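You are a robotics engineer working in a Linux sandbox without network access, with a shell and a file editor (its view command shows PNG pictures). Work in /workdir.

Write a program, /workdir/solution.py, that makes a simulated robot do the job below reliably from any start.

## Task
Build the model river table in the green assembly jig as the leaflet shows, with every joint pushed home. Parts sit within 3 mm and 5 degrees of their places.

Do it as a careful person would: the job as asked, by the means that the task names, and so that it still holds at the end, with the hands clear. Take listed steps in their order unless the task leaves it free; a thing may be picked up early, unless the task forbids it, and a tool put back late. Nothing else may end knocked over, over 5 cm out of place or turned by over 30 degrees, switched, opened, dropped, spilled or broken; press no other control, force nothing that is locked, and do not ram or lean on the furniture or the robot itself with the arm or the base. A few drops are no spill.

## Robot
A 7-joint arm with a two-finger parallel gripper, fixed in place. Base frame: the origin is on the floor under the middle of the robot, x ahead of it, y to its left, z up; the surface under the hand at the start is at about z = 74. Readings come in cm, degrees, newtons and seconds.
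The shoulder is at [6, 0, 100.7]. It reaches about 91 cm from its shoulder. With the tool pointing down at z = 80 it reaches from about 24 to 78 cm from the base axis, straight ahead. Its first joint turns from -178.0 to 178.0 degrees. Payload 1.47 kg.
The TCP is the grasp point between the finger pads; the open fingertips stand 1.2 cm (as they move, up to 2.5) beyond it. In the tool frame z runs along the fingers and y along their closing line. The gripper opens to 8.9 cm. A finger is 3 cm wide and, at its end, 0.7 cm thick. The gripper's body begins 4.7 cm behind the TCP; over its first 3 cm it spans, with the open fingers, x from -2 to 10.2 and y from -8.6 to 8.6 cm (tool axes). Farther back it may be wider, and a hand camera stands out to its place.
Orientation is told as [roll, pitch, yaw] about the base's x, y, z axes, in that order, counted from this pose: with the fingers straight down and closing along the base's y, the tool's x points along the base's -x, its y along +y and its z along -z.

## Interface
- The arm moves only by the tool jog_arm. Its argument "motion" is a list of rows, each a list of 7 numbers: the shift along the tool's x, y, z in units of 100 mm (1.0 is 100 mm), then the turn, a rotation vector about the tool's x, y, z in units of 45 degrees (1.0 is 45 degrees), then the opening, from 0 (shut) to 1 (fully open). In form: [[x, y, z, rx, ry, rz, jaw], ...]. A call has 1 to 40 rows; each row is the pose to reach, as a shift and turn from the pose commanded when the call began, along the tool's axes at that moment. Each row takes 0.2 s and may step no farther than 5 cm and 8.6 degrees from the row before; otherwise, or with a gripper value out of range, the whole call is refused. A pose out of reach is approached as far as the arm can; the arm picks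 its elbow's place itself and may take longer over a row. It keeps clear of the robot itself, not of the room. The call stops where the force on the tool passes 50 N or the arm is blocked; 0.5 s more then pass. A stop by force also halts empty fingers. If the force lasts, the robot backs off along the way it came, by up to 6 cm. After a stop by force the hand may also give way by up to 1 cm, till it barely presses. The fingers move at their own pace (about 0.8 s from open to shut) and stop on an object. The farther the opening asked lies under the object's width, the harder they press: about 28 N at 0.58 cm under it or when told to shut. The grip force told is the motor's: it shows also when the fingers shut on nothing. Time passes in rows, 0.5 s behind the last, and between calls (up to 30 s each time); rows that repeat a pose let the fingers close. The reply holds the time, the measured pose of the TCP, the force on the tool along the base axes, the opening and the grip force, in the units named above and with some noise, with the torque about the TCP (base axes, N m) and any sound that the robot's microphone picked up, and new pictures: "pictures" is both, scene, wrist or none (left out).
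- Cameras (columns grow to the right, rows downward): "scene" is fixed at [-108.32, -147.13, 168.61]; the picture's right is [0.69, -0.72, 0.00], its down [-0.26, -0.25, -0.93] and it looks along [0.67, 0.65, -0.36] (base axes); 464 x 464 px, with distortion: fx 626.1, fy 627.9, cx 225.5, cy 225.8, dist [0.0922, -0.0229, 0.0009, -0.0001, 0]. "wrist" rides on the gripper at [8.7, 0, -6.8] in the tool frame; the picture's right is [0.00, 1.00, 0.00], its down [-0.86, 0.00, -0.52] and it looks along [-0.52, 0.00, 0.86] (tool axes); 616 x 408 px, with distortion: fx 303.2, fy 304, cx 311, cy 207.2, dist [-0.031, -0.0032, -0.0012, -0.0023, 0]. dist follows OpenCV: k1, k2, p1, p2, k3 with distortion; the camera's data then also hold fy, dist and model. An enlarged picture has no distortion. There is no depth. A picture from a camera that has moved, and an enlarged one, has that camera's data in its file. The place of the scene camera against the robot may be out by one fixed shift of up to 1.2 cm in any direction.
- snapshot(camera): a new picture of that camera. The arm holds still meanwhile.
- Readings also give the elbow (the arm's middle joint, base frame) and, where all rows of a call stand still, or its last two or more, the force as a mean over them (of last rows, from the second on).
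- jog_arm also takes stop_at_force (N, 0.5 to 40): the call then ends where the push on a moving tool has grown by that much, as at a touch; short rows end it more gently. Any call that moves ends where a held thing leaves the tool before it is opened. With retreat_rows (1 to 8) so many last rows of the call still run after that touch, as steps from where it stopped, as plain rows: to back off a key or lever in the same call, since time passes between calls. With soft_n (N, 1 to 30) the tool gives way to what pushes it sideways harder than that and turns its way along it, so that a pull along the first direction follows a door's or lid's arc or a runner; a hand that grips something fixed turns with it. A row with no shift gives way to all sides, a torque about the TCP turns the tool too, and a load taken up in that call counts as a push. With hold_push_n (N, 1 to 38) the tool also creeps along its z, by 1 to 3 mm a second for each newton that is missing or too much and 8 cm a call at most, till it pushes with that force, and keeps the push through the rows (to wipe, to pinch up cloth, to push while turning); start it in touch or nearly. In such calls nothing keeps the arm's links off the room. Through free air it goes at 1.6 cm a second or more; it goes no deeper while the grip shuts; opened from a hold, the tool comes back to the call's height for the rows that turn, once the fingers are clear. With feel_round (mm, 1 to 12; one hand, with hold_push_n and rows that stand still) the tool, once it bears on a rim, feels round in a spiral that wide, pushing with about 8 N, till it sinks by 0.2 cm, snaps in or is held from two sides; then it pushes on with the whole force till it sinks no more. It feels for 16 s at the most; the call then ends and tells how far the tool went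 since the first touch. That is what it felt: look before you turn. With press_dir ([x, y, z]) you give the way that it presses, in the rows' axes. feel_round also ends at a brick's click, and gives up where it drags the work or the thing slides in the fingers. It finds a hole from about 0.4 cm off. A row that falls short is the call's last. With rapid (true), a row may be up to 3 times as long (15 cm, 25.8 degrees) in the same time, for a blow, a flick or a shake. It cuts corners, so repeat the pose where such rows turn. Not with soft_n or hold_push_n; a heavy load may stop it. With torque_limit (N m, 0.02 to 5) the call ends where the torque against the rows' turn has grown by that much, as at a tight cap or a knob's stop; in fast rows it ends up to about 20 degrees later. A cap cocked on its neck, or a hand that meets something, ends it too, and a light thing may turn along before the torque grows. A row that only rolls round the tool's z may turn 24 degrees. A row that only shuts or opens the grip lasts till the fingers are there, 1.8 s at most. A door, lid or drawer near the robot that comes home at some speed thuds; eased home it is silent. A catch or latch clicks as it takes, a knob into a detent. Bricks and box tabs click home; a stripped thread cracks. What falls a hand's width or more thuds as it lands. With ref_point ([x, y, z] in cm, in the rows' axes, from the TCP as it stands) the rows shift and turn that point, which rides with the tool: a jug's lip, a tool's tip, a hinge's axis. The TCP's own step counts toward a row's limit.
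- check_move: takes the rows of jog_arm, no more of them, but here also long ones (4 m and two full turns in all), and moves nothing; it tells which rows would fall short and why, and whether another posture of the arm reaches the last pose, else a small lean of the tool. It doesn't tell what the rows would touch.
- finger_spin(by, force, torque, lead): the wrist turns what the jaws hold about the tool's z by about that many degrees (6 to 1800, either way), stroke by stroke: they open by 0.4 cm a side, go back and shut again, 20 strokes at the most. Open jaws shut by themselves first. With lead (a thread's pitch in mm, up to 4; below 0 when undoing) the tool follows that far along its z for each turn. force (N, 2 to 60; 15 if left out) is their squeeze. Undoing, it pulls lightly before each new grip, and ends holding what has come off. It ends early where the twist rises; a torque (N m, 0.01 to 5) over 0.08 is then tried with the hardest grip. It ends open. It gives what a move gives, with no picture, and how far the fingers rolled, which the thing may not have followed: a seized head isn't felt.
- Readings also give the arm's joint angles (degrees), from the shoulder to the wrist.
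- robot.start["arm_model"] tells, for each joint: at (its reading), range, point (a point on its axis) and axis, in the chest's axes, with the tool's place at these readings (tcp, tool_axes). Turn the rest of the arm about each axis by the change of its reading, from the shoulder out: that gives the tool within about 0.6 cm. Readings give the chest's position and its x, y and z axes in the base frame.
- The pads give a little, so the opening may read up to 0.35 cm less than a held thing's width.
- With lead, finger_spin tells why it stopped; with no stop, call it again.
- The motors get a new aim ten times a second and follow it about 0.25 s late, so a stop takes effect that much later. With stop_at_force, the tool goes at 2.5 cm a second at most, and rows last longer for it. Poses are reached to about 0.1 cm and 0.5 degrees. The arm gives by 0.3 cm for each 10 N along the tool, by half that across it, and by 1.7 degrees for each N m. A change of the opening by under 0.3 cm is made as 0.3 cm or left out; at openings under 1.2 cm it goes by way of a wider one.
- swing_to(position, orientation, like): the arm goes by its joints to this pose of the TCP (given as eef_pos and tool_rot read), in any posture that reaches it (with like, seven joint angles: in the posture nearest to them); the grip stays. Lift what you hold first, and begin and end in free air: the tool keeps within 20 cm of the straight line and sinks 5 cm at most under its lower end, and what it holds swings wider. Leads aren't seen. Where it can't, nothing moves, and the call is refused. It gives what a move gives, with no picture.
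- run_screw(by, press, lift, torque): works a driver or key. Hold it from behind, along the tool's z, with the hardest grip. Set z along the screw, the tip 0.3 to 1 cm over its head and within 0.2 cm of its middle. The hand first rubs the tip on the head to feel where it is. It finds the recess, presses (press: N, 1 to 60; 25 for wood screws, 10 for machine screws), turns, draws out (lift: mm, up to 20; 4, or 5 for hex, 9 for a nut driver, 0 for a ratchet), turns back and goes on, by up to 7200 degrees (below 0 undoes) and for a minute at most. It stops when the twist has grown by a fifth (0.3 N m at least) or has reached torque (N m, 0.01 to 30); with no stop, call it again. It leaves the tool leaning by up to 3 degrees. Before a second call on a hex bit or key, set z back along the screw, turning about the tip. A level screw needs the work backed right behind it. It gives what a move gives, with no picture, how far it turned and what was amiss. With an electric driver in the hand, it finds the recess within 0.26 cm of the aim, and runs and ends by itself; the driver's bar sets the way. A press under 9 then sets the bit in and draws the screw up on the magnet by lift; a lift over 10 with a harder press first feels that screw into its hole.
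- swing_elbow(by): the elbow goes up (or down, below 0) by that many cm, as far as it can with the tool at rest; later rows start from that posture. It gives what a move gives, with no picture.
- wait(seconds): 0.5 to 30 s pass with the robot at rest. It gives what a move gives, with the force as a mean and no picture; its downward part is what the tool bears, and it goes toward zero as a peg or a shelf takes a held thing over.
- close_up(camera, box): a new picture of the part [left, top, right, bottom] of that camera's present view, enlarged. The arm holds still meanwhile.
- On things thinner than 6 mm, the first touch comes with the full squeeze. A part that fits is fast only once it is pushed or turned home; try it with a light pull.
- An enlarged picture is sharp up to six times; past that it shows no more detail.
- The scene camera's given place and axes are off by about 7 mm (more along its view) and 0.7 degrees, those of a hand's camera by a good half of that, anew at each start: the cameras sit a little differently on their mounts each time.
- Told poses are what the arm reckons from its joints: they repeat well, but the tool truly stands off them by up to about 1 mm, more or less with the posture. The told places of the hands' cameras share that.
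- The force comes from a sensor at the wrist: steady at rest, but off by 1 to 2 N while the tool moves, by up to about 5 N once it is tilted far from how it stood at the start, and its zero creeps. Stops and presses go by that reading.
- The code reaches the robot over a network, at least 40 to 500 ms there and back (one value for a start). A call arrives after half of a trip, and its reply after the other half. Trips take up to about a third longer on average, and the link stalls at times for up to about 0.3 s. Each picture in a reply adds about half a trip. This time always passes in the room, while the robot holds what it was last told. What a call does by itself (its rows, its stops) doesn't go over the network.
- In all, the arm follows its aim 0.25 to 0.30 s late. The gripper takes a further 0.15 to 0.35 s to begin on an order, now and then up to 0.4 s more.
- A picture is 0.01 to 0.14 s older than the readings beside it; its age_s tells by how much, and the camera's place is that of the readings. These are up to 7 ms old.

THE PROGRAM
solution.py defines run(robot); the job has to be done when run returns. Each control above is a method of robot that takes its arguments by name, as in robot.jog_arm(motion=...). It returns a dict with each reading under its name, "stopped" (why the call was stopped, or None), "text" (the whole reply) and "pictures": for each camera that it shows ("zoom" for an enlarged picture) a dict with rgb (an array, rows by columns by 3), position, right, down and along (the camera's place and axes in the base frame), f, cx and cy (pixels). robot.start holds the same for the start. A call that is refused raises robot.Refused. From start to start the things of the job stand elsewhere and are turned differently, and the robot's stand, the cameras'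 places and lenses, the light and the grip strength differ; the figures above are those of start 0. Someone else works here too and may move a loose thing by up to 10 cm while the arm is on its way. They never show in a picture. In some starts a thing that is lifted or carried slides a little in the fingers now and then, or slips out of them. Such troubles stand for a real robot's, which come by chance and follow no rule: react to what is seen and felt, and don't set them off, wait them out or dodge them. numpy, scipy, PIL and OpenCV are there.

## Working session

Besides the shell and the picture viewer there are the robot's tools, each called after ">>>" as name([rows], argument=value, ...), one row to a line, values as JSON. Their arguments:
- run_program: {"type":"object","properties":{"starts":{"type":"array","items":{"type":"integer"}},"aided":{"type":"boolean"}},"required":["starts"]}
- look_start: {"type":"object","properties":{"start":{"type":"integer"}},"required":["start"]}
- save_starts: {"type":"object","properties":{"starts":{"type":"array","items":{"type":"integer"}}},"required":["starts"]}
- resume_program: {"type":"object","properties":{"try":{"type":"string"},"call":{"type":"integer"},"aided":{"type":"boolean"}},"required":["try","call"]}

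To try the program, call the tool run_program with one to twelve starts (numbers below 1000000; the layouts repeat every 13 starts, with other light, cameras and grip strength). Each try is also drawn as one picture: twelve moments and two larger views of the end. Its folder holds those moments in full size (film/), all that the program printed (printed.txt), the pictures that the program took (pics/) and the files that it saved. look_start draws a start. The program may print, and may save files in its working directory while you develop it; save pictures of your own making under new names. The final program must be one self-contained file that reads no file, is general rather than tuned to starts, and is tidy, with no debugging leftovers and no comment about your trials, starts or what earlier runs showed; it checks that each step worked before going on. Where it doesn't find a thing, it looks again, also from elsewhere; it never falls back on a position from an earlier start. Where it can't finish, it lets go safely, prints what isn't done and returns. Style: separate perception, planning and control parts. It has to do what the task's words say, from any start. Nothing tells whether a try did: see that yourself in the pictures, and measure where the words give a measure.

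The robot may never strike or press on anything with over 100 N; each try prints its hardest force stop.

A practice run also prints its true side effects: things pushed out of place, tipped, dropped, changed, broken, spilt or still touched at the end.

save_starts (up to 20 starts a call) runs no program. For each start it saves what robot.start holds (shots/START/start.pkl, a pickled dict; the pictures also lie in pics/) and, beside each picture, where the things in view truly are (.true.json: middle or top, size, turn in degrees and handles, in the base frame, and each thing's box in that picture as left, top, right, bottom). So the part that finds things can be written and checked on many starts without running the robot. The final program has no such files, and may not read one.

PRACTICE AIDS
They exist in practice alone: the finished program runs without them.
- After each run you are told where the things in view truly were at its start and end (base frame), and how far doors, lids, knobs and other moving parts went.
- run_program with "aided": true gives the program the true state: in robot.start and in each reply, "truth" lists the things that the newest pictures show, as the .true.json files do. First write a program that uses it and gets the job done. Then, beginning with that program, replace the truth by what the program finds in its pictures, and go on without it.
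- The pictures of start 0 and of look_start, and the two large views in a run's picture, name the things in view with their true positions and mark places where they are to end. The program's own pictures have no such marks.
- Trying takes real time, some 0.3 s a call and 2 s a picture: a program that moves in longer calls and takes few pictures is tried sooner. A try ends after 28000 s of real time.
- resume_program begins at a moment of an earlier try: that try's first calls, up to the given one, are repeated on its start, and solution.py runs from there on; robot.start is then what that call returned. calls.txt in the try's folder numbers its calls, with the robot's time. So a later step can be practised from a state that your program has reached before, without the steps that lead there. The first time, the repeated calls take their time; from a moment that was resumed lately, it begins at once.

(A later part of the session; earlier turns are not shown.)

```bash
cd /workdir; cat src/00_head.py src/15_kinds.py src/60_arm.py src/65_eye.py src/90_run.py
```

```text
"""Builds the model river table in the green jig, in the order of the leaflet.

Lengths are in cm, angles in degrees, forces in N; a pose is a 4 x 4 matrix.
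Parts: geometry, models, perception, planning, control, and the job itself.
"""
import collections
import copy
import itertools
from dataclasses import dataclass
from typing import NamedTuple

import cv2
import numpy as np
from scipy import ndimage
from scipy.interpolate import CubicSpline
from scipy.optimize import least_squares
from scipy.spatial import ConvexHull
from scipy.spatial.transform import Rotation


class Trouble(Exception):
    """A step did not work out."""


# ======================================================================================
# Geometry
# ======================================================================================

def make_pose(position=(0, 0, 0), rotation=None):
    pose = np.eye(4)
    pose[:3, 3] = position
    if rotation is not None:
        pose[:3, :3] = rotation
    return pose


def shift(x=0.0, y=0.0, z=0.0):
    return make_pose((x, y, z))


def turn(x=0.0, y=0.0, z=0.0):
    """The pose turned by this rotation vector."""
    return make_pose(rotation=cv2.Rodrigues(np.radians([x, y, z], dtype=float))[0])


def invert(pose):
    return np.linalg.inv(pose)


def carry(pose, points):
    return np.asarray(points, float) @ pose[:3, :3].T + pose[:3, 3]


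def rotation_vector(pose):
    return Rotation.from_matrix(pose[:3, :3]).as_rotvec(degrees=True)


def twist_of(pose):
    """Shift and rotation vector of a pose, as six numbers."""
    return np.r_[pose[:3, 3], rotation_vector(pose)]


def pose_of(twist):
    return shift(*twist[:3]) @ turn(*twist[3:])


def difference(first, second):
    """Distance and angle between two poses."""
    twist = twist_of(invert(first) @ second)
    return np.linalg.norm(twist[:3]), np.linalg.norm(twist[3:])


def between(first, second, step, angle_step=7.5):
    """Evenly spaced poses after the first, up to the second."""
    twist = twist_of(invert(first) @ second)
    count = int(max(1, np.ceil(np.linalg.norm(twist[:3]) / step - 1e-6), np.ceil(np.linalg.norm(twist[3:]) / angle_step)))
    return [first @ pose_of(twist * k / count) for k in range(1, count + 1)]


def heading(vector):
    return np.degrees(np.arctan2(vector[1], vector[0]))


def wrap(angle):
    return (angle + 180.0) % 360.0 - 180.0


def unit(vectors):
    return vectors / (np.linalg.norm(vectors, axis=-1, keepdims=True) + 1e-12)


def box_corners(low, high):
    return np.array(list(itertools.product(*zip(low, high))), float)


class Boxes:
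    """A set of oriented boxes."""

    def __init__(self, centres, axes, halves):
        self.centres = np.reshape(centres, (-1, 3))
        self.axes = np.reshape(axes, (-1, 3, 3))
        self.halves = np.reshape(halves, (-1, 3))

    @classmethod
    def spanning(cls, spans):
        """Upright boxes, each given by two opposite corners."""
        spans = np.reshape(np.array(spans, float), (-1, 2, 3))
        return cls(spans.mean(1), np.tile(np.eye(3), (len(spans), 1, 1)), np.abs(spans[:, 1] - spans[:, 0]) / 2)

    @classmethod
    def joined(cls, sets):
        sets = list(sets) or [cls.spanning([])]
        return cls(*(np.concatenate([getattr(s, name) for s in sets]) for name in ("centres", "axes", "halves")))

    def at(self, pose):
        return Boxes(carry(pose, self.centres), pose[:3, :3] @ self.axes, self.halves)

    def grown(self, margin):
        return Boxes(self.centres, self.axes, self.halves + margin)

    def corners(self):
        signs = box_corners((-1, -1, -1), (1, 1, 1))
        return (self.centres[:, None] + np.einsum("nij,nkj->nki", self.axes, signs * self.halves[:, None])).reshape(-1, 3)

    def gap_to(self, other, far=6.0):
        """The least gap between the two sets along a separating axis; below 0 they overlap."""
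        apart = other.centres[None] - self.centres[:, None]
        radii = np.linalg.norm(self.halves, axis=1)[:, None] + np.linalg.norm(other.halves, axis=1)
        i, j = np.nonzero(np.linalg.norm(apart, axis=2) - radii < far)
        if not len(i):
            return far
        a, b = self.axes[i].transpose(0, 2, 1), other.axes[j].transpose(0, 2, 1)
        crossed = np.cross(a[:, :, None], b[:, None]).reshape(-1, 9, 3)
        axes = np.concatenate([a, b, unit(crossed)], axis=1)
        reach = (np.abs(axes @ self.axes[i]) @ self.halves[i][:, :, None]
                 + np.abs(axes @ other.axes[j]) @ other.halves[j][:, :, None])
        gaps = (np.abs(axes @ apart[i, j][:, :, None]) - reach)[..., 0]
        gaps[:, 6:][np.linalg.norm(crossed, axis=2) < 1e-3] = -np.inf
        return min(far, gaps.max(1).min())

    def first_hit(self, eye, rays):
        """After how many of its lengths each ray from the eye meets a box."""
        hit = np.full(len(rays), np.inf)
        for centre, axes, half in zip(self.centres, self.axes, self.halves):
            start, ray = (eye - centre) @ axes, rays @ axes + 1e-9
            first, second = (-half - start) / ray, (half - start) / ray
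            enter, leave = np.minimum(first, second).max(1), np.maximum(first, second).min(1)
            hit = np.where((enter < leave) & (enter > 0), np.minimum(hit, enter), hit)
        return hit

    def hide(self, eye, points):
        """Which of the points lie behind or in a box, seen from the eye."""
        return self.first_hit(eye, points - eye) < 1


@dataclass(frozen=True, eq=False)
class Kind:
    name: str
    shape: Shape
    material: str
    symmetric: bool = True      # the same after half a turn about its z


FOOT = Kind("foot", foot_shape(), "cherry")
RAIL = Kind("foot rail", rail_shape(), "cherry")
LEG = Kind("leg", leg_shape(), "maple")
STRETCHER = Kind("stretcher", stretcher_shape(), "maple")
WEDGE = Kind("wedge", wedge_shape(), "padauk")
BEARER = Kind("bearer", bearer_shape(), "cherry")
WALNUT = Kind("walnut half", walnut_shape(), "walnut", symmetric=False)
RIVER = Kind("river", river_shape(), "resin")
JIG = Kind("jig", jig_shape(), "green")
HOLDER = Kind("slotted block", holder_shape(), "oak")
LEAFLET = Kind("leaflet", leaflet_shape(), "paper", symmetric=False)
BENCH = 74.0


# ======================================================================================
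# Control
# ======================================================================================

class Arm:
    """Sends moves to the robot and keeps track of the commanded pose, `aim`."""

    def __init__(self, robot):
        self.robot = robot
        self.kinematics = Kinematics(robot.start)
        self.reading = robot.start
        self.aim = self.pose
        self.opening = min(FULL_GAP, self.gap)

    @property
    def pose(self):
        rotation = Rotation.from_euler("xyz", self.reading["tool_rot"], degrees=True).as_matrix()
        return make_pose(self.reading["eef_pos"], rotation) @ FINGERS_DOWN

    @property
    def gap(self):
        return self.reading["finger_gap"]

    def send(self, poses, **options):
        """One call, with a row for each pose. Tells whether it ran to its end."""
        back = invert(self.aim)
        rows = [np.r_[twist_of(back @ pose) / [10, 10, 10, 45, 45, 45], self.opening / FULL_GAP].tolist() for pose in poses]
        self.reading = self.robot.jog_arm(motion=rows, **{"pictures": "none", **options})
        distance, angle = difference(self.pose, poses[-1])
        ended = not self.reading["stopped"] and distance < 1.5 and angle < 4
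        self.aim = poses[-1] if ended else self.nearest_on([self.aim] + poses)
        ended or log("stopped:", self.reading["stopped"], distance, angle, self.reading["contact_force"], self.gap)
        return ended

    def nearest_on(self, poses):
        """A stopped call leaves the aim on the rows' line, as far along as the tool got."""
        line, reached = [pose for a, b in zip(poses, poses[1:]) for pose in [a] + between(a, b, 0.05, 0.5)], self.pose
        nearest = min(line, key=lambda pose: np.dot(difference(pose, reached), (1, 0.1)))
        return nearest if np.dot(difference(nearest, reached), (1, 0.1)) < 0.5 else reached

    def follow(self, poses, **options):
        """Goes through the poses, in as many calls as that takes."""
        batch = []
        for pose in poses:
            if len(batch) == 40 or (batch and difference(self.aim, pose)[1] > 150):
                if not self.send(batch, **options):
                    return False
                batch = []
            batch.append(pose)
        return self.send(batch, **options)

    def rest(self, rows=2, **options):
        return self.send([self.aim] * rows, **options)

    def set_opening(self, gap):
        if gap != self.opening:
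            self.opening = gap
            self.rest(1)
            self.rest(2)

    def swing(self, goal):
        """Goes by the joints, into the posture with the elbow above the line to the hand; tells whether the arm could."""
        joints = self.kinematics.posture(goal)
        if joints is None:
            return False
        angles = Rotation.from_matrix((goal @ FINGERS_DOWN)[:3, :3]).as_euler("xyz", degrees=True)
        try:
            self.reading = self.robot.swing_to(position=goal[:3, 3].tolist(), orientation=angles.tolist(), like=joints.tolist())
        except self.robot.Refused:
            return False
        self.aim = self.pose if self.reading["stopped"] else goal
        return not self.reading["stopped"]

    def raise_elbow(self, allowed):
        """Rows let the elbow stray aside; beyond the allowed angle it is brought back. Tells whether nothing stopped that."""
        joints = self.kinematics.posture(self.aim)
        if joints is not None and np.abs(wrap(joints - self.reading["joint angles"])).max() > allowed:
            np.abs(wrap(joints - self.reading["joint angles"])).max() > 40 and log("swing by", joints - self.reading["joint angles"])
            self.swing(self.aim)
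        return not self.reading["stopped"]


class Eye:
    """Takes pictures with the hand camera and measures things in them."""

    def __init__(self, arm):
        self.arm = arm
        self.mount_error = np.eye(4)
        self.mount_readings = []    # how far the camera's told place on the tool lies from the usual one
        self.tint = bench_tint(self.shot(arm.robot.start["pictures"]["wrist"]))

    def shot(self, picture, enlarged=False):
        if not enlarged:
            self.mount_readings.append(twist_of(invert(self.arm.pose @ CAMERA_MOUNT) @ told_pose(picture)))
        mount = CAMERA_MOUNT @ pose_of(np.median(self.mount_readings, axis=0))
        return Shot(picture, self.mount_error, self.arm.gap, mount, enlarged)

    def look(self):
        self.arm.rest(3, pictures="wrist")
        return self.shot(self.arm.reading["pictures"]["wrist"])

    def enlarge(self, wide, pixel, factor):
        size = np.array(wide.rgb.shape[1::-1], float)
        corner = np.clip(pixel - size / factor / 2, 0, size - size / factor)
        reply = self.arm.robot.close_up(camera="wrist", box=np.r_[corner, corner + size / factor].tolist())
        return self.shot(reply["pictures"]["zoom"], enlarged=True)

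    def details(self, wide, points, most):
        """Enlarged pictures that between them show most of the points."""
        pixels, depth = wide.project(points)
        factor = np.clip(np.median(depth) / wide.focal[0] / 0.018, 2, 6)
        half = np.array(wide.rgb.shape[1::-1]) / factor / 2 * 0.92
        shots, left = [], pixels
        while len(shots) < most and len(left) > 0.08 * len(pixels):
            middles = np.concatenate([left[::5] + half * offset for offset in ((0, 0), (0, 0.8), (0, -0.8), (0.8, 0), (-0.8, 0))])
            inside = (np.abs(left - middles[:, None]) < half).all(2)
            chosen = inside[inside.sum(1).argmax()]
            shots.append(self.enlarge(wide, (left[chosen].min(0) + left[chosen].max(0)) / 2, factor))
            left = left[~chosen]
        return shots

    def photograph(self, things, others, most=3, wide=None):
        """The present view, and enlarged pictures of what it shows of the things."""
        wide = wide or self.look()
        points = np.concatenate([carry(thing.pose, thing.kind.shape.points[visible_edges(thing.kind.shape, thing.pose, wide, occluding(others, thing))])
                                 for thing in things])
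        return [wide] + (self.details(wide, points, most) if len(points) >= 8 else [])


def run(robot):
    job = Job(robot)
    finished = job.build()
    job.wind_up()
    if finished:
        print("The table is built, and every part was seen in its seat.")
    else:
        print("Not done:", ", ".join(f"fitting a {step.kind.name}" for step in job.world.open_steps()) or "the last check")
```

```bash
cd /workdir; grep -n "==== step [67]\|wedge\|pressed\|Setback\|inspect\|seen\|trim" runs/040_start52/log.txt | cut -c1-230 | sed -n 1,200p
```

```text
36:[k4] inspect foot [-0.01  0.04 -0.02  0.01  0.17  0.16] 0.88 0.74 234.4 0.01
47:[k8] inspect foot [ 0.02  0.   -0.01  0.05 -0.21 -0.19] 0.87 0.74 227.4 0.01
58:[k12] inspect foot rail [ 0.02  0.02 -0.08 -0.43  0.03  0.08] 0.96 0.39 296.8 0.02
70:[k16] inspect leg [-0.06 -0.    0.01  0.12 -0.09  0.09] 0.72 0.6 239.8 0.01
82:[k20] inspect leg [ 0.07  0.01  0.   -0.06  0.05 -0.02] 0.72 0.56 241.2 0.01
90:Setback: the stretcher slipped out of the fingers.
96:[k25] inspect foot [ 0.06  0.04  0.02  0.03 -0.11 -0.05] 0.71 0.47 185.2 0.01
97:[k26] inspect foot [ 0.    0.02 -0.02 -0.04 -0.04 -0.02] 0.75 0.62 177.8 0.01
98:[k27] inspect foot rail [ 0.04  0.06 -0.04  0.55 -0.07  0.08] 0.76 0.54 260.8 0.01
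99:[k28] inspect leg [ 0.11  0.02  0.04 -0.01  0.23 -0.11] 0.62 0.54 271.8 0.01
100:[k29] inspect leg [-0.05 -0.03 -0.    0.09 -0.02 -0.37] 0.65 0.57 268.6 0.01
132:[k39] inspect stretcher [-0.1  -0.05 -0.07 -0.88 -0.4   0.22] 0.75 0.52 204.0 0.02
134:[k40] inspect foot [ 0.07  0.05  0.01 -0.33 -0.1  -0.27] 0.76 0.64 114.8 0.01
135:[k41] inspect foot [-0.02  0.03  0.   -0.4   0.16  0.04] 0.77 0.67 104.4 0.01
136:[k42] inspect foot rail [ 0.04  0.07 -0.05  0.17 -0.12  0.14] 0.65 0.41 296.4 0.01
137:[k43] inspect leg [ 0.12  0.04  0.03  0.02 -0.05 -0.28] 0.64 0.42 224.0 0.01
138:[k44] inspect leg [-0.09 -0.02  0.    0.15 -0.07 -0.4 ] 0.65 0.55 213.6 0.01
139:[k45] inspect stretcher [-0.06 -0.   -0.02 -0.38  0.07 -0.  ] 0.57 0.31 267.2 0.02
141:==== step 6 wedge t 963.5
142:[k46] sight wedge [ 0.08  0.1  -0.   -0.04 -0.01 -0.01] 0.93 0.72
143:at grip wedge 0.0 2.3 True [ 0.03 -0.03 -0.   -0.04  0.11  0.16] 0.76 0.44 [ 0.01 -0.02 -0.03  0.05 -0.04  0.11]
147:trim [0.05 0.09 0.06 0.07 0.04 0.02]
148:wedge over -0.19 0 [  10.54   -0.03    8.25   -4.96   -0.63 -179.87] [0.6, 0.6, -0.1]
150:wedge down False [  10.58    0.01    6.05   -4.96   -0.63 -179.87] [0.6, 1.2, -0.1]
152:trim [0.09 0.04 0.04 0.03 0.02]
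153:wedge over -0.15 0 [ 10.58  -0.01   8.31   6.01   0.29 179.84] [0.4, 1.2, 0.0]
155:wedge down False [ 10.57   0.     7.91   6.01   0.29 179.84] [0.7, 0.9, 0.3]
157:trim [0.02]
158:wedge over -0.15 0 [ 10.56  -0.04   8.22   4.91   0.01 179.84] [0.4, 0.8, 0.3]
160:wedge down False [ 10.58   0.03   7.57   4.91   0.01 179.84] [0.6, 0.9, 0.1]
162:trim [0.04 0.05 0.03 0.04 0.07 0.06 0.05 0.06 0.03 0.03 0.04 0.06 0.03]
163:wedge over -0.11 0 [  10.58   -0.02    8.21   -5.53    1.23 -179.85] [0.5, 0.7, -0.2]
165:wedge down False [  10.56    0.04    7.57   -5.53    1.23 -179.85] [0.6, 0.9, 0.6]
167:trim [0.06 0.04 0.08 0.04 0.01]
168:wedge over -0.07 0 [  10.65   -0.03    8.26   -6.16   -0.14 -179.85] [0.5, 0.9, -0.2]
170:wedge down False [  10.62   -0.03    7.57   -6.16   -0.14 -179.85] [0.2, 0.8, 0.2]
172:trim [0.03 0.03 0.09 0.07 0.02]
173:wedge over -0.07 0.05 [ 10.63   0.02   8.2    5.85   0.14 179.86] [0.5, 0.7, 0.0]
175:wedge down False [ 10.59   0.04   7.56   5.85   0.14 179.86] [0.4, 0.8, 0.2]
177:trim [0.07 0.07 0.1  0.07 0.05 0.04 0.05 0.09 0.01]
178:wedge over -0.07 -0.05 [ 10.65  -0.08   8.23   5.55   0.42 179.78] [0.5, 1.0, -0.4]
180:wedge down False [ 10.6   -0.09   7.5    5.55   0.42 179.78] [0.3, 0.9, 0.0]
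182:trim [0.04 0.06 0.09 0.05 0.06 0.09 0.03 0.05 0.07 0.03 0.03 0.06 0.01]
183:wedge over -0.03 0 [ 10.7   -0.     8.26   6.18   0.36 179.82] [0.4, 0.9, -0.2]
185:wedge down False [ 10.66   0.01   7.5    6.18   0.36 179.82] [0.0, 0.9, 0.1]
187:trim [0.06 0.06 0.04 0.11 0.05 0.06 0.07 0.02]
188:wedge over -0.03 0.1 [ 10.69   0.1    8.22   4.57  -0.64 179.85] [0.1, 0.9, -0.3]
190:wedge down False [ 10.69   0.14   7.76   4.57  -0.64 179.85] [0.3, 1.0, 0.2]
192:trim [0.04 0.02]
193:wedge over -0.03 -0.1 [ 10.69  -0.14   8.23   5.2    0.77 179.85] [0.2, 0.8, -0.1]
195:wedge down False [ 10.68  -0.09   7.79   5.2    0.77 179.85] [0.3, 0.7, 0.1]
197:trim [0.05 0.02]
198:wedge over 0.02 0 [ 10.73  -0.01   8.25   5.18   0.92 179.86] [0.4, 1.1, -0.1]
200:wedge down False [ 10.76   0.03   7.77   5.18   0.92 179.86] [0.3, 0.7, 0.2]
202:trim [0.03 0.05 0.06 0.05 0.02]
203:wedge over 0.02 0.05 [  10.72    0.03    8.29   -6.26    0.48 -179.88] [0.3, 1.0, -0.3]
205:wedge down False [  10.73    0.06    7.78   -6.26    0.48 -179.88] [0.0, 0.7, 0.2]
207:trim [0.02]
208:wedge over 0.02 -0.05 [ 10.76  -0.08   8.28   5.47  -0.01 179.84] [-0.1, 0.7, -0.3]
210:wedge down False [ 10.75  -0.05   7.77   5.47  -0.01 179.84] [0.2, 0.7, 0.1]
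212:trim [0.05 0.06 0.06 0.06 0.05 0.01]
213:wedge over 0.08 0 [ 10.79  -0.03   8.24   4.99   0.62 179.86] [0.0, 0.5, -0.1]
215:wedge down False [ 10.79  -0.02   7.77   4.99   0.62 179.86] [0.3, 0.8, 0.2]
217:trim [0.02]
218:wedge over 0.08 0.15 [  10.82    0.12    8.23   -5.29    0.17 -179.91] [0.0, 0.9, -0.2]
220:wedge down False [  10.8     0.11    7.78   -5.45    0.17 -179.91] [0.0, 0.7, 0.4]
221:Setback: the wedge does not go into its joint.
227:[k64] inspect foot [ 0.05  0.06  0.03 -0.04 -0.17 -0.62] 0.71 0.59 116.8 0.01
228:[k65] inspect foot [-0.01  0.01  0.01 -0.31  0.18 -0.39] 0.72 0.6 115.0 0.01
229:[k66] inspect foot rail [ 0.03  0.06 -0.03  0.02 -0.14  0.19] 0.71 0.4 279.2 0.01
230:[k67] inspect leg [0.12 0.11 0.03 0.09 0.03 0.54] 0.59 0.36 216.8 0.01
231:[k68] inspect leg [-0.06 -0.05  0.01  0.16 -0.2  -0.46] 0.59 0.51 218.8 0.01
232:[k69] inspect stretcher [ 0.05  0.02  0.03  1.7  -0.04  0.57] 0.6 0.39 257.2 0.02
234:==== step 6 wedge t 1376.4
235:[k70] sight wedge [-0.12  0.01 -0.01  0.   -0.   -0.38] 0.91 0.6
236:at grip wedge 0.0 2.3 True [ 0.01 -0.01 -0.02  0.   -0.2   0.01] 0.95 0.78 [ 0.1  -0.05 -0.05 -0.07 -0.59 -0.  ]
240:trim [0.03 0.04 0.03 0.04 0.04 0.04 0.04 0.07 0.08 0.08 0.04 0.04 0.06]
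241:wedge over -0.19 0 [  10.54    0.16    8.21   -5.4     0.49 -179.01] [0.4, 0.5, -0.3]
243:wedge down False [  10.52    0.16    6.09   -5.4     0.49 -179.01] [0.1, 0.4, -0.4]
245:trim [0.12 0.06 0.05 0.03 0.05 0.02]
246:wedge over -0.15 0 [  10.55    0.16    8.29   -4.9    -0.53 -179.38] [-0.1, 1.3, -0.8]
248:wedge down False [  10.56    0.18    7.75   -5.06   -0.53 -179.38] [0.1, 1.2, 0.2]
250:trim [0.02]
251:wedge over -0.15 0 [  10.56    0.2     8.22   -5.21    0.2  -179.32] [0.3, 1.5, -0.3]
253:wedge down False [  10.55    0.17    7.84   -5.21    0.05 -179.34] [-0.3, 1.5, 0.0]
255:trim [0.04 0.08 0.07 0.03 0.05 0.01]
256:wedge over -0.11 0 [  10.59    0.17    8.25   -4.69   -0.3  -179.18] [0.0, 0.8, -0.7]
258:wedge down False [  10.58    0.13    7.49   -4.69   -0.3  -179.18] [-0.2, 0.7, -0.5]
260:trim [0.06 0.06 0.06 0.03 0.07 0.1  0.02]
261:wedge over -0.07 0 [  10.64    0.15    8.26   -5.94    0.61 -179.11] [0.1, 0.7, -0.6]
263:wedge down False [  10.63    0.22    7.41   -5.94    0.61 -179.11] [-0.1, 0.8, 0.0]
265:trim [0.06 0.01]
266:wedge over -0.07 0.05 [  10.65    0.22    8.25   -5.62   -0.41 -179.24] [-0.2, 0.6, -0.4]
268:wedge down False [  10.64    0.23    7.38   -5.62   -0.41 -179.24] [-0.1, 0.9, -0.1]
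270:trim [0.05 0.07 0.06 0.05 0.09 0.07 0.08 0.03 0.03 0.01]
271:wedge over -0.07 -0.05 [  10.65    0.12    8.19   -5.2    -0.71 -179.17] [-0.1, 0.8, -0.5]
273:wedge down False [  10.65    0.12    7.39   -5.2    -0.71 -179.17] [-0.1, 1.0, 0.1]
275:trim [0.01]
276:wedge over -0.03 0 [  10.7     0.18    8.22   -5.51    0.24 -179.17] [0.1, 0.8, -0.5]
278:wedge down False [  10.72    0.21    7.39   -5.51    0.24 -179.17] [-0.1, 0.8, -0.1]
280:trim [0.03 0.07 0.04 0.02]
281:wedge over -0.03 0.1 [  10.7     0.26    8.26   -4.58   -0.05 -179.21] [0.1, 0.7, -0.8]
283:wedge down False [  10.66    0.25    7.38   -4.58   -0.05 -179.21] [-0.1, 0.8, 0.0]
285:trim [0.09 0.04 0.03 0.08 0.05 0.06 0.05 0.03 0.03 0.03 0.07 0.06 0.04]
286:wedge over -0.03 -0.1 [  10.64    0.06    8.24   -5.52   -0.65 -179.16] [0.1, 1.0, -0.9]
288:wedge down False [  10.62    0.12    7.63   -5.52   -0.65 -179.16] [0.0, 0.9, -0.4]
290:trim [0.07 0.07 0.04 0.04 0.1  0.09 0.06 0.06 0.07 0.03 0.1  0.1  0.08]
291:wedge over 0.02 0 [  10.66    0.17    8.21   -5.21   -0.68 -179.46] [0.2, 0.8, -0.9]
293:wedge down False [  10.66    0.15    7.45   -5.21   -0.83 -179.48] [-0.1, 0.9, -0.6]
295:trim [0.13 0.05 0.04 0.05 0.08 0.04 0.05 0.07 0.1  0.08 0.08 0.1  0.05]
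296:wedge over 0.02 0.05 [  10.67    0.15    8.24   -5.85    0.62 -179.36] [0.0, 1.1, -0.7]
298:wedge down False [  10.67    0.2     7.47   -5.85    0.62 -179.36] [0.4, 0.8, -0.5]
300:trim [0.1  0.07 0.06 0.12 0.13 0.15 0.1  0.07 0.06 0.07 0.14 0.12 0.09]
301:wedge over 0.02 -0.05 [  10.62    0.11    8.19   -5.53   -0.71 -179.29] [0.3, 1.0, -0.9]
303:wedge down False [  10.55    0.05    7.43   -5.53   -0.71 -179.29] [0.1, 0.4, -0.8]
305:trim [0.09 0.11 0.06 0.09 0.11 0.1  0.08 0.04 0.1  0.14 0.08 0.12 0.08]
306:wedge over 0.08 0 [  10.67    0.14    8.16   -4.95    0.1  -179.24] [0.3, 0.9, -1.4]
308:wedge down False [  10.68    0.18    7.72   -4.95    0.1  -179.24] [0.5, 0.9, -0.8]
310:trim [0.07 0.07 0.12 0.12 0.12 0.09 0.14 0.09 0.13 0.11 0.14 0.1  0.12]
311:wedge over 0.08 0.15 [  10.61    0.31    8.24   -4.93    0.12 -179.16] [0.6, 0.8, -1.0]
313:wedge down False [  10.61    0.31    7.74   -4.93    0.12 -179.16] [0.3, 0.9, -0.6]
314:Setback: the wedge does not go into its joint.
320:[k88] inspect foot [-0.    0.07  0.02  0.05 -0.18 -0.15] 0.75 0.62 112.8 0.01
321:[k89] inspect foot [ 0.08  0.04 -0.    0.03  0.11 -0.11] 0.78 0.67 113.0 0.01
322:[k90] inspect foot rail [ 0.05  0.07 -0.02 -0.13 -0.1   0.1 ] 0.78 0.43 256.0 0.01
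323:[k91] inspect leg [ 0.01  0.1   0.04  0.    0.16 -0.03] 0.63 0.53 221.8 0.01
324:[k92] inspect leg [ 0.02 -0.02  0.    0.13 -0.04 -0.29] 0.66 0.57 222.2 0.01
325:[k93] inspect stretcher [ 0.04  0.03  0.04  2.12 -0.05  0.48] 0.57 0.46 267.8 0.01
327:==== step 6 wedge t 1848.9
328:[k94] sight wedge [-0.11 -0.   -0.01  0.   -0.    0.02] 0.91 0.6
329:at grip wedge 0.0 2.3 True [-0.01  0.05 -0.04  0.2   0.1  -0.03] 0.96 0.81 [ 0.08 -0.03 -0.06 -0.03 -0.53 -0.02]
333:trim [0.03 0.05 0.07 0.04 0.04 0.03 0.08 0.04 0.03 0.01]
334:wedge over -0.19 0 [  10.43    0.18    8.26   -5.43   -0.84 -179.26] [0.2, 0.3, -1.1]
336:wedge down False [  10.42    0.19    6.08   -5.44   -0.83 -179.36] [-0.1, 0.2, -1.0]
338:Setback: the wedge has shifted in the fingers.
344:[k99] inspect foot [-0.02  0.06  0.03 -0.17 -0.12 -0.39] 0.73 0.61 112.4 0.01
345:[k100] inspect foot [ 0.06  0.02  0.01 -0.25  0.07 -0.03] 0.74 0.61 118.6 0.01
346:[k101] inspect foot rail [ 0.04  0.07 -0.03  0.52 -0.07  0.11] 0.74 0.45 277.6 0.01
347:[k102] inspect leg [ 0.01  0.09  0.03 -0.09  0.1   0.11] 0.62 0.52 221.2 0.01
348:[k103] inspect leg [ 0.01 -0.04  0.01  0.09 -0.12 -0.29] 0.62 0.55 217.6 0.01
350:[k104] inspect stretcher [ 0.03 -0.01 -0.33  5.86 -0.29  0.03] 0.21 0.08 419.0 0.02
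351:Setback: the stretcher is not in its seat.
356:Setback: a move was stopped on the way.
362:[k108] inspect foot [ 0.    0.07  0.01  0.02 -0.13 -0.04] 0.76 0.59 190.2 0.01
363:[k109] inspect foot [ 0.09  0.03 -0.01 -0.05 -0.03 -0.07] 0.78 0.63 176.8 0.01
364:[k110] inspect foot rail [ 0.03  0.07 -0.04  0.23 -0.09  0.11] 0.75 0.47 257.2 0.01
365:[k111] inspect leg [ 0.03  0.09  0.03 -0.01  0.17  0.36] 0.64 0.57 271.8 0.01
366:[k112] inspect leg [ 0.03 -0.04  0.    0.05 -0.02 -0.25] 0.66 0.58 271.8 0.01
400:[k122] inspect stretcher [-0.   -0.07 -0.08 -1.24 -0.28  0.22] 0.93 0.39 195.8 0.03
402:[k123] inspect foot [-0.01  0.07  0.01 -0.13 -0.09 -0.26] 0.73 0.61 119.4 0.01
403:[k124] inspect foot [ 0.04  0.05 -0.01 -0.25  0.11  0.01] 0.78 0.65 112.6 0.01
404:[k125] inspect foot rail [ 0.02  0.07 -0.04 -0.28 -0.3   0.17] 0.76 0.42 270.2 0.01
405:[k126] inspect leg [ 0.02  0.05  0.04  0.04 -0.03  0.01] 0.61 0.38 218.6 0.01
406:[k127] inspect leg [-0.04 -0.01 -0.01  0.13 -0.15 -0.43] 0.65 0.57 219.2 0.01
407:[k128] inspect stretcher [-0.05  0.    0.01  0.92 -0.21  0.29] 0.63 0.37 262.4 0.01
409:==== step 6 wedge t 2527.8
410:[k129] sight wedge [-0.  0.  0.  0. -0. -0.] 0.0 0.0
411:Setback: the wedge is not where it was.
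414:[k130] search wedge 6 [np.float32(0.85)] [0.86 0.85 0.84 0.84 0.61 0.45 0.35 0.33]
417:==== relocate wedge t 2635.7
418:[k132] sight wedge [ 0.04 -0.03  0.03 -0.    0.06 -0.  ] 0.79 0.55
421:at grip wedge 8.43 3.53 True [-0.2  -0.02  0.24  0.13 -0.1  -0.04] 0.81 0.62 [ 0.04  0.03 -0.01 -0.08  0.25 -0.  ]
428:==== step 6 wedge t 2695.1
429:[k135] sight wedge [ 0.   -0.22 -0.01  0.01 -0.01 -0.04] 0.9 0.58
430:at grip wedge 0.0 2.3 True [-0.04  0.02  0.03  0.21  0.11 -0.18] 0.95 0.79 [ 0.08  0.01 -0.05 -0.09 -0.32  0.01]
434:trim [0.07 0.11 0.07 0.05 0.06 0.11 0.09 0.06 0.02]
435:wedge over -0.19 0 [  10.42    0.08    8.29   -6.09   -0.47 -179.64] [0.0, 0.8, -0.2]
437:wedge down False [  10.47    0.04    5.55   -6.09   -0.47 -179.64] [-0.2, 1.0, 0.0]
439:trim [0.08 0.09 0.11 0.07 0.1  0.09 0.11 0.04 0.08 0.07 0.11 0.04 0.1 ]
440:wedge over -0.15 0 [  10.56   -0.01    8.23   -4.86    0.46 -179.49] [-0.3, 0.7, -0.2]
441:wedge down True [  10.56   -0.02    5.23   -4.86    0.46 -179.49] [0.2, 0.9, -0.1]
442:[k139] inspect wedge [-0.08 -0.11  0.21  0.16  0.02  0.3 ] 0.54 0.2 25.6 0.04
443:pressed 0.21 -0.11 [-0.1, 0.9, -0.1]
444:[k140] inspect wedge [-0.11 -0.11  0.09 -0.02  0.22  0.48] 0.53 0.29 25.2 0.04
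446:[k141] inspect foot [-0.01  0.06  0.   -0.07 -0.07 -0.08] 0.8 0.7 114.0 0.01
447:[k142] inspect foot [ 0.04  0.05 -0.01 -0.1   0.1   0.12] 0.78 0.66 109.0 0.01
448:[k143] inspect foot rail [ 0.02  0.08 -0.02 -0.05 -0.07  0.03] 0.82 0.46 264.0 0.01
449:[k144] inspect leg [0.01 0.04 0.02 0.07 0.02 0.03] 0.71 0.66 224.0 0.01
450:[k145] inspect leg [-0.03  0.01 -0.    0.07 -0.06 -0.2 ] 0.65 0.52 218.0 0.01
451:[k146] inspect stretcher [-0.02  0.01  0.02  1.32 -0.03  0.01] 0.69 0.54 266.0 0.01
452:[k147] inspect wedge [-0.07 -0.06  0.09  0.64  0.03  0.36] 0.67 0.44 21.8 0.02
454:==== step 7 wedge t 2885.6
455:[k148] sight wedge [ 0.08  0.1  -0.   -0.1  -0.06 -0.04] 0.92 0.75
456:at grip wedge 0.0 2.3 True [-0.04 -0.02  0.02  0.1   0.16  0.03] 0.86 0.59 [ 0.01 -0.07 -0.03 -0.78  0.13 -0.08]
459:RESULT DROPPED wedge at [ 60.29 -34.26  93.4 ]
460:Setback: the wedge slipped out of the fingers.
464:[k150] search wedge 6 [np.float32(0.85)] [0.65 0.61 0.51 0.49 0.43 0.17 0.11 0.1 ]
467:[k152] inspect foot [-0.01  0.07  0.04  0.04 -0.21 -0.14] 0.69 0.5 120.0 0.01
468:[k153] inspect foot [0.05 0.06 0.02 0.08 0.13 0.02] 0.73 0.57 115.0 0.01
469:[k154] inspect foot rail [ 0.01  0.06 -0.05  0.22 -0.13  0.15] 0.64 0.42 274.0 0.01
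470:[k155] inspect leg [ 0.03  0.04  0.04 -0.06  0.31 -0.02] 0.51 0.34 260.0 0.01
471:[k156] inspect leg [ 0.01  0.03  0.04 -0.11 -0.01 -0.23] 0.57 0.35 159.0 0.01
472:[k157] inspect stretcher [-0.04 -0.    0.02  0.39 -0.03 -0.1 ] 0.57 0.4 255.8 0.01
473:[k158] inspect wedge [-0.08 -0.09  0.12  0.56  0.31  0.21] 0.5 0.31 32.2 0.02
475:==== step 7 wedge t 3061.5
476:[k159] sight wedge [ 0.05 -0.06  0.   -0.74 -0.24  0.81] 0.92 0.86
477:at grip wedge 0.0 2.3 True [-0.01  0.01  0.02  0.03 -0.12  0.11] 0.75 0.35 [ 0.02  0.05 -0.    0.5   0.12  0.18]
481:trim [0.02]
482:wedge over -0.19 0 [-10.42   0.01   8.3    0.15  -3.36   0.11] [0.0, 1.2, -0.6]
484:wedge down False [-10.47   0.07   7.72   0.15  -3.36   0.11] [-0.2, 1.0, -0.1]
```

```bash
cd /workdir; sed -n 1,330p src/45_plan.py
```

```text
@dataclass(frozen=True, eq=False)
class Step:
    """One part's place in the jig's frame: x to the right, y away from the robot."""
    kind: Kind
    seat: np.ndarray
    support: Kind               # what it is joined to
    joints: list                # where, in its own frame
    pads: list                  # points of its top on which it can be pressed home
    entry: float                # the height over its seat at which it meets its support
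    overtravel: float = 0.2     # how far it is sent past its seat, to push it home
    push: float = 8.0           # with this force at the most
    spread: float = 0.0         # how far outward it is drawn once it is down, to leave the wedges something to pull in

    @property
    def hover(self):
        """The height over its seat to which the part is carried."""
        return self.entry + (3.0 if self.kind is LEG else 2.0)


def leaflet_steps():
    def pair(kind, seat, *rest, **more):
        return [Step(kind, turn(z=half) @ seat, *rest, **more) for half in (0, 180)]

    def across(height):
        return shift(TRESTLE, 0, height) @ turn(z=90)

    def ends(x, z=0.0, y=0.0):
        return [(-x, y, z), (x, y, z)]
    return (pair(FOOT, across(0.0), JIG, ends(6), ends(3.2, 2.6), 0.6)
            + [Step(RAIL, shift(z=0.5), FOOT, ends(TRESTLE, 0.7), ends(TRESTLE, 2.05), 2.1)]
            + pair(LEG, across(1.25), FOOT, ends(2.1, 1.35), ends(2.1, 11.38), 1.35, spread=0.22)
            + [Step(STRETCHER, shift(-0.01, 0, 5.55), LEG, ends(TRESTLE), ends(5.5, 2.2), 7.05, spread=0.07)]
            + pair(WEDGE, shift(10.6, 0, 4.75) @ turn(y=3.4), STRETCHER, ends(0.5), [(0, 0, 5.2)], 3.0, overtravel=-0.18, push=4.0)
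            + pair(BEARER, across(11.1), LEG, ends(2.1), ends(2.1, 1.6), 1.5, spread=0.06)
            + pair(WALNUT, shift(0, DOWEL, 12.7), BEARER, ends(TRESTLE), ends(TRESTLE, 1.6, -2.4), 1.6, overtravel=0.05, push=4.0)
            + [Step(RIVER, shift(z=12.7), WALNUT, ends(10, y=2.5) + ends(10, y=-2.5), ends(TRESTLE, 1.6), 1.6, overtravel=0.0)])


class World:
    """What is known of the things on the bench."""
    lean = 0.0                  # of the trestle about the jig's x; one walnut half alone tips it in its feet

    def __init__(self):
        self.steps = leaflet_steps()
        self.things = []
        self.jig = None
        self.room = Boxes.spanning([[(-200, -200, 0), (200, 200, BENCH - 0.15)]])
        self.clutter = Boxes.spanning([])
        self.area = None        # the outline within which the bench is known to be
        self.back = None        # how far behind the jig's middle it is known to go on

    def parts(self):
        return [thing for thing in self.things if any(step.kind is thing.kind for step in self.steps)]

    def loose(self, kind):
        return [thing for thing in self.things if thing.kind is kind and thing.seat is None]

    def fitted(self, *kinds):
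        """The fitted parts, or those of these kinds, in the leaflet's order."""
        return [thing for step in self.steps for thing in self.things if thing.step is step and thing.kind in (kinds or [thing.kind])]

    def open_steps(self):
        return [step for step in self.steps if all(thing.step is not step for thing in self.things)]

    def others(self, *left_out):
        return [thing for thing in self.things if thing not in left_out and not thing.lost]

    def obstacles(self, *left_out):
        return Boxes.joined([self.room] + [thing.boxes.grown(0.5 * (thing.kind is LEAFLET)) for thing in self.others(*left_out)])

    def without(self, things):
        world = copy.copy(self)
        world.things = [thing for thing in self.things if thing not in things]
        return world

    def next_step(self):
        """The leaflet's next step; of the legs, the farther goes in first, so that none is carried over the other."""
        steps = self.open_steps()
        legs = [step for step in steps if step.kind is LEG and steps[0].kind is LEG]
        return max(legs, key=lambda step: np.linalg.norm(self.seats(step)[0][:3, 3] - self.loose(LEG)[0].middle), default=steps[0])

    def last_step(self, kind):
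        return [step for step in self.open_steps() if step.kind is kind][-1]

    def before_fitting(self, thing):
        """The world as it will be if this part is the last of its kind to be fitted."""
        world, steps = self.without([]), self.open_steps()
        for step in steps[:steps.index(self.last_step(thing.kind))]:
            part, seat = next(other for other in world.loose(step.kind) if other is not thing), self.seats(step)[0]
            world.things[world.things.index(part)] = Thing(step.kind, seat, step, seat)
        return world

    def put(self, thing, pose):
        """A lost thing has been found; what stood in the slotted block has gone along with it."""
        if thing.kind is HOLDER:
            ends = [on_bench(HOLDER, turn(z=heading(pose[:3, 0]) + half), carry(pose, HOLDER.shape.centre)) for half in (0, 180)]
            pose = min(ends, key=lambda end: difference(thing.pose, end)[1])
            for part in self.loose(LEG) + self.loose(WEDGE):
                if part.boxes.gap_to(thing.boxes) < -0.5:
                    part.pose, part.lost = pose @ invert(thing.pose) @ part.pose, False
        thing.pose, thing.lost = pose, False

    def loosen(self, thing):
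        """A fitted part has left its seat: it is loose again, and so are the parts that went on after it."""
        fitted = self.fitted()
        for other in fitted[fitted.index(thing):]:
            if other is thing or other.kind is not thing.kind:
                other.step = other.seat = None

    def find_seated(self):
        """A loose part that already sits in the seat of a step that is due, with that step and seat."""
        steps = self.open_steps()
        for step in (step for step in steps if step.kind is steps[0].kind):
            for thing, seat in itertools.product(self.loose(step.kind), self.seats(step)):
                if is_home(Thing(thing.kind, thing.pose, step, seat)):
                    return thing, step, seat
        return None

    def blocking(self, step):
        """The loose parts that lie where the step's part is to go."""
        seated = step.kind.shape.boxes.at(self.seats(step)[0])
        return [thing for thing in self.parts() if thing.seat is None and thing.boxes.gap_to(seated) < 0]

    def likely_poses(self, thing):
        """Where a lost thing was last, and the empty slots and seats into which it may have dropped."""
        poses = [thing.pose] + [self.seats(step)[0] for step in self.open_steps() if step.kind is thing.kind]
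        poses += [part.pose for holder in self.loose(HOLDER) for part in slotted(holder) if part.kind is thing.kind]
        return [pose for pose in poses if not any(other.kind is thing.kind and alike(thing.kind, pose, other.pose, 1.0, 18) for other in self.others(thing))]

    def set_bounds(self):
        """The bench is there between the things; behind the last of them may be a wall."""
        corners = np.concatenate([thing.boxes.corners() for thing in self.others()])
        self.area = ConvexHull(corners[:, :2]).equations
        self.back = carry(invert(self.jig.pose), corners)[:, 1].max() + 2
        self.room = Boxes.joined([self.room, Boxes.spanning([[(-200, self.back, -1), (200, self.back + 50, 150)]]).at(self.jig.pose)])

    def on_bench(self, points, margin=0.0):
        return (points[..., :2] @ self.area[:, :2].T + self.area[:, 2] < margin).all(-1)

    def worth_searching(self, points):
        """Where a lost thing may be: not far from the others, before the wall, and high up only near the jig."""
        local = carry(invert(self.jig.pose), points)
        high = (local[..., 2] > 11) & (np.linalg.norm(local[..., :2], axis=-1) > 20)
        return self.on_bench(points, 11) & (local[..., 1] < self.back) & ~high

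    def frame(self, step):
        """The jig's frame, tipped with the trestle if the step's part goes along with that."""
        pivot = shift(0, -np.sign(self.lean), 1)
        return self.jig.pose @ pivot @ turn(x=0 if step.kind in (FOOT, RAIL) else self.lean) @ invert(pivot)

    def set_lean(self, lean):
        frames = [(thing, self.frame(thing.step)) for thing in self.fitted()]
        self.lean = lean
        for thing, before in frames:
            change = self.frame(thing.step) @ invert(before)
            thing.pose, thing.seat = change @ thing.pose, change @ thing.seat

    def seats(self, step):
        """The poses in which the step's part sits right."""
        return [self.frame(step) @ step.seat @ turn(z=half) for half in (0, 180)[:1 + step.kind.symmetric]]

    def displaced(self, kind, points):
        """Where these points of the drawing are, on the nearest fitted things of that kind."""
        fitted = [thing for thing in self.things if thing.kind is kind and thing.seat is not None]
        nearest = [min(fitted, key=lambda thing: np.linalg.norm(thing.middle - point)) for point in points]
        return np.array([carry(thing.pose @ invert(thing.seat), point) for thing, point in zip(nearest, points)])

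    def outward(self, step):
        """The direction from the jig's middle to the end at which the step's part goes."""
        return self.jig.pose[:3, 0] * np.sign(step.seat[0, 3])

    def target(self, step, seat, height=0.0):
        """The pose this high over the seat, shifted and turned on the level to suit where the supports are."""
        lift = shift(*self.frame(step)[:3, 2] * height)
        drawn = carry(lift @ self.frame(step) @ step.seat, step.joints)
        actual = self.displaced(step.support, drawn)
        if step.kind is WEDGE:
            actual += np.outer((self.displaced(LEG, drawn) - actual) @ self.outward(step), self.outward(step))
        a, b = (points[:, :2] - points[:, :2].mean(0) for points in (drawn, actual))
        angle = heading([(a * b).sum(), (a[:, 0] * b[:, 1] - a[:, 1] * b[:, 0]).sum()])
        return shift(*actual.mean(0)[:2]) @ turn(z=angle) @ shift(*-drawn.mean(0)[:2]) @ lift @ seat

    def way_in(self, step, seat, lowest):
        """The part's poses from over its joint down to the height `lowest`."""
        return [self.target(step, seat, height) for height in (step.entry + 1.0, step.entry + 0.35, lowest)]


def misfit(thing):
    """How far a fitted part is from its seat: sideways at its middle, in height at its highest joint, and in angle."""
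    joints = carry(thing.pose, thing.step.joints) - carry(thing.seat, thing.step.joints)
    return (np.linalg.norm((thing.middle - carry(thing.seat, thing.kind.shape.centre))[:2]), joints[:, 2].max(),
            difference(thing.seat, thing.pose)[1])


def is_home(thing):
    """Whether a part is all the way down in its joint; the joint then holds it sideways more closely than the pictures measure."""
    distance, height, angle = misfit(thing)
    return distance < 0.55 and -0.8 < height < 0.25 and angle < 5


def shows_home(fit, thing):
    return fit.sound and is_home(Thing(thing.kind, fit.pose, thing.step, thing.seat))


def stands_proud(thing):
    """Whether a fitted part is in its joint, but not all the way down."""
    _, height, angle = misfit(thing)
    return 0.15 < height < thing.step.entry - 0.2 and angle < 12


def is_missing(fit):
    """Whether the pictures had a good view of a part's place and did not show it there."""
    return fit.seen > 8 and fit.support < 0.35


class Grip(NamedTuple):
    cost: float
    tool: np.ndarray                    # the tool's pose in the part's frame
    width: float
    settling: np.ndarray = np.eye(4)    # how the part moves, in its own frame, as the fingers shut

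    @property
    def shut(self):
        """The tool's pose in the part's frame once the part has settled."""
        return invert(self.settling) @ self.tool


def pinch(x, y, tip, width, yaw, lean=0.0):
    """The tool's pose with the fingers about (x, y), their lowest corner at the height `tip`."""
    raised = tip + 1.55 * abs(np.sin(np.radians(lean)))
    return shift(x, y, raised) @ turn(z=yaw) @ turn(y=lean) @ FINGERS_DOWN @ shift(z=-fingertip(width))


def bite(kind, tool, width):
    """How far a part reaches in between the pads, on the side where that is less; the tool's pose is in its frame."""
    points = carry(invert(tool), kind.shape.points)
    points = points[np.abs(points[:, 0]) < 1.5]
    return fingertip(width) - max(points[side * points[:, 1] > width / 2 - 0.5, 2].min(initial=9) for side in (-1, 1))


def walnut_span(x):
    """The middle and the width of a walnut half between the fingers at x."""
    width = 2.2 + DOWEL - 0.05 - RIVER_BANK(x + np.linspace(-1.5, 1.5, 7)).min()
    return 2.2 - width / 2, width


LEANS = (0, -8, 8, -15, 15, -22, 22)


def grips(kind):
    """The ways to hold a part for fitting it, the best first. At yaw 0 the camera is towards -x."""
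    found = []

    def add(places, tips, width, yaws, leans=(0,), y=0.0, cost=0):
        for (i, x), (j, tip), yaw, lean in itertools.product(enumerate(places), enumerate(tips), yaws, leans):
            along = x * np.sign(np.cos(np.radians(yaw))) if kind.symmetric else x
            found.append(Grip(cost + i + j + abs(lean) / 5, pinch(along, y, tip, width, yaw, lean), width))
    if kind is FOOT:
        add((0, -2, 2), (0.4, 1.1), 2.6, (0, 180), LEANS)
    elif kind is RAIL:
        add((-3.5, -2, 0, 2, 3.5), (0.5, 1.05), 1.6, (0, 180))
    elif kind is LEG:
        add((0,), (7.1, 8.0), 1.2, (0, 180), LEANS)
        add((0,), (9.98,), 5.6, (90, 270), (0, -8, 8, -14, 14), cost=8)
    elif kind is STRETCHER:
        add((-2.5, 0, 2.5), (0.6, 1.05), 2.4, (0, 180))
    elif kind is WEDGE:
        add((-1.05, 1.05), (3.6,), 0.7, (0, 180), (0, -8, 8, -15, 15))
    elif kind is BEARER:
        add((0, -2, 2), (0.25, 0.6), 2.6, (0, 180), LEANS)
    elif kind is WALNUT:
        for x, cost in ((2.8, 0), (-6.0, 2)):
            middle, width = walnut_span(x)
            add((x,), (0.25, 0.6), width, (180, 0), LEANS, y=middle, cost=cost)
    elif kind is RIVER:
        add((0,), (0.7, 1.03), 4.26, (11, 191))
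    return sorted(found, key=lambda grip: grip.cost)


def release_height(step, tool, width):
    """How far over its seat a part has to be let go, because the fingers can't follow it."""
    return 1.75 - (tool[2, 3] - fingertip(width)) if step.kind is RIVER else 0.0


class Handle(NamedTuple):
    """A box between two opposite faces of a part; the frame's y runs across them."""
    frame: np.ndarray
    size: tuple


def handles(kind):
    def bar(places, width, height, y=0.0):
        frames = [shift(x, y, height / 2) for x in places]
        return [handle for frame in frames for handle in (Handle(frame, (1.6, width, height)), Handle(frame @ turn(x=90), (1.6, height, width)))]
    if kind is FOOT:
        return bar((-2.2, 2.2), 2.6, 2.6) + [Handle(shift(x, 0, height / 2), (1.6, 2.6, height)) for x, height in ((0, 2.6), (-4.4, 2.2), (4.4, 2.2))]
    if kind is RAIL:
        return bar((0, -3.5, 3.5, -6.5, 6.5), 1.6, 2.05)
    if kind is STRETCHER:
        return bar((0, -3.5, 3.5, -7, 7), 2.4, 2.2)
    if kind is BEARER:
        return bar((0, -2.5, 2.5), 2.6, 1.6) + [Handle(shift(x, 0, 0.8), (1.6, 2.6, 1.6)) for x in (-5, 5)]
    if kind is WALNUT:
        return [handle for x in (2.8, -6, 6) for handle in bar((x,), walnut_span(x)[1], 1.6, walnut_span(x)[0])]
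    if kind is RIVER:
        return [Handle(turn(z=11) @ frame, size) for frame, size in bar((0,), 4.26, 1.6)]
    if kind is LEG:
        return ([Handle(shift(z=z) @ turn(z=90), (1.2, 5.6, 1.55)) for z in (10.6, 3.6, 2.0)]
                + [Handle(shift(x, 0, z) @ turn(z=90), (1.2, 1.4, 1.55)) for x in (-2.1, 2.1) for z in (10.6, 11.5, -0.3)]
                + [Handle(shift(x, 0, 8.8), (2.4, 1.2, 2.0)) for x in (-3.1, 3.1)] + [Handle(shift(z=2.8), (5.6, 1.2, 3.0))])
    return ([Handle(shift(z=z) @ turn(z=90), (0.7, 1 + 0.135 * z, 1.6)) for z in (3.9, 2.6, 0.9)]
            + [Handle(shift(z=3.9), (1.52, 0.7, 2.6)), Handle(shift(z=2.6) @ turn(x=90), (1.0, 5.2, 0.7))])


# The attitudes in which a part stands on the bench, each with the number of times that it has to be
# taken and tipped over by a quarter turn to get it upright. A long part goes by way of standing on end.
LONG_RESTS = [(0, turn()), (1, turn(y=90)), (1, turn(y=-90)), (2, turn(x=90)), (2, turn(x=-90)), (2, turn(x=180))]
TALL_RESTS = {kind: [(0, turn()), (1, turn(x=90)), (1, turn(x=-90)), (1, turn(y=90 - taper)), (1, turn(y=taper - 90))]
              for kind, taper in ((LEG, 11.8), (WEDGE, 3.85))}


def rests(kind, tool):
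    """The rests in which a part can be set down, with the tool at this pose in its frame; the best first."""
    return [(tips, attitude) for tips, attitude in TALL_RESTS.get(kind, LONG_RESTS) if attitude[2] @ tool[:, 2] < -0.6]


def clasps_from_above(kind, pose, askew):
    """Grips on the handles of a part in this pose, with the hand leaning and, if allowed, turned and rolled askew."""
    back, centre = invert(pose), carry(pose, kind.shape.centre)
    skews, rolls = ((0, -12, 12, -24, 24, -36, 36), (0, -8, 8, -16, 16)) if askew else ((0,), (0,))
```

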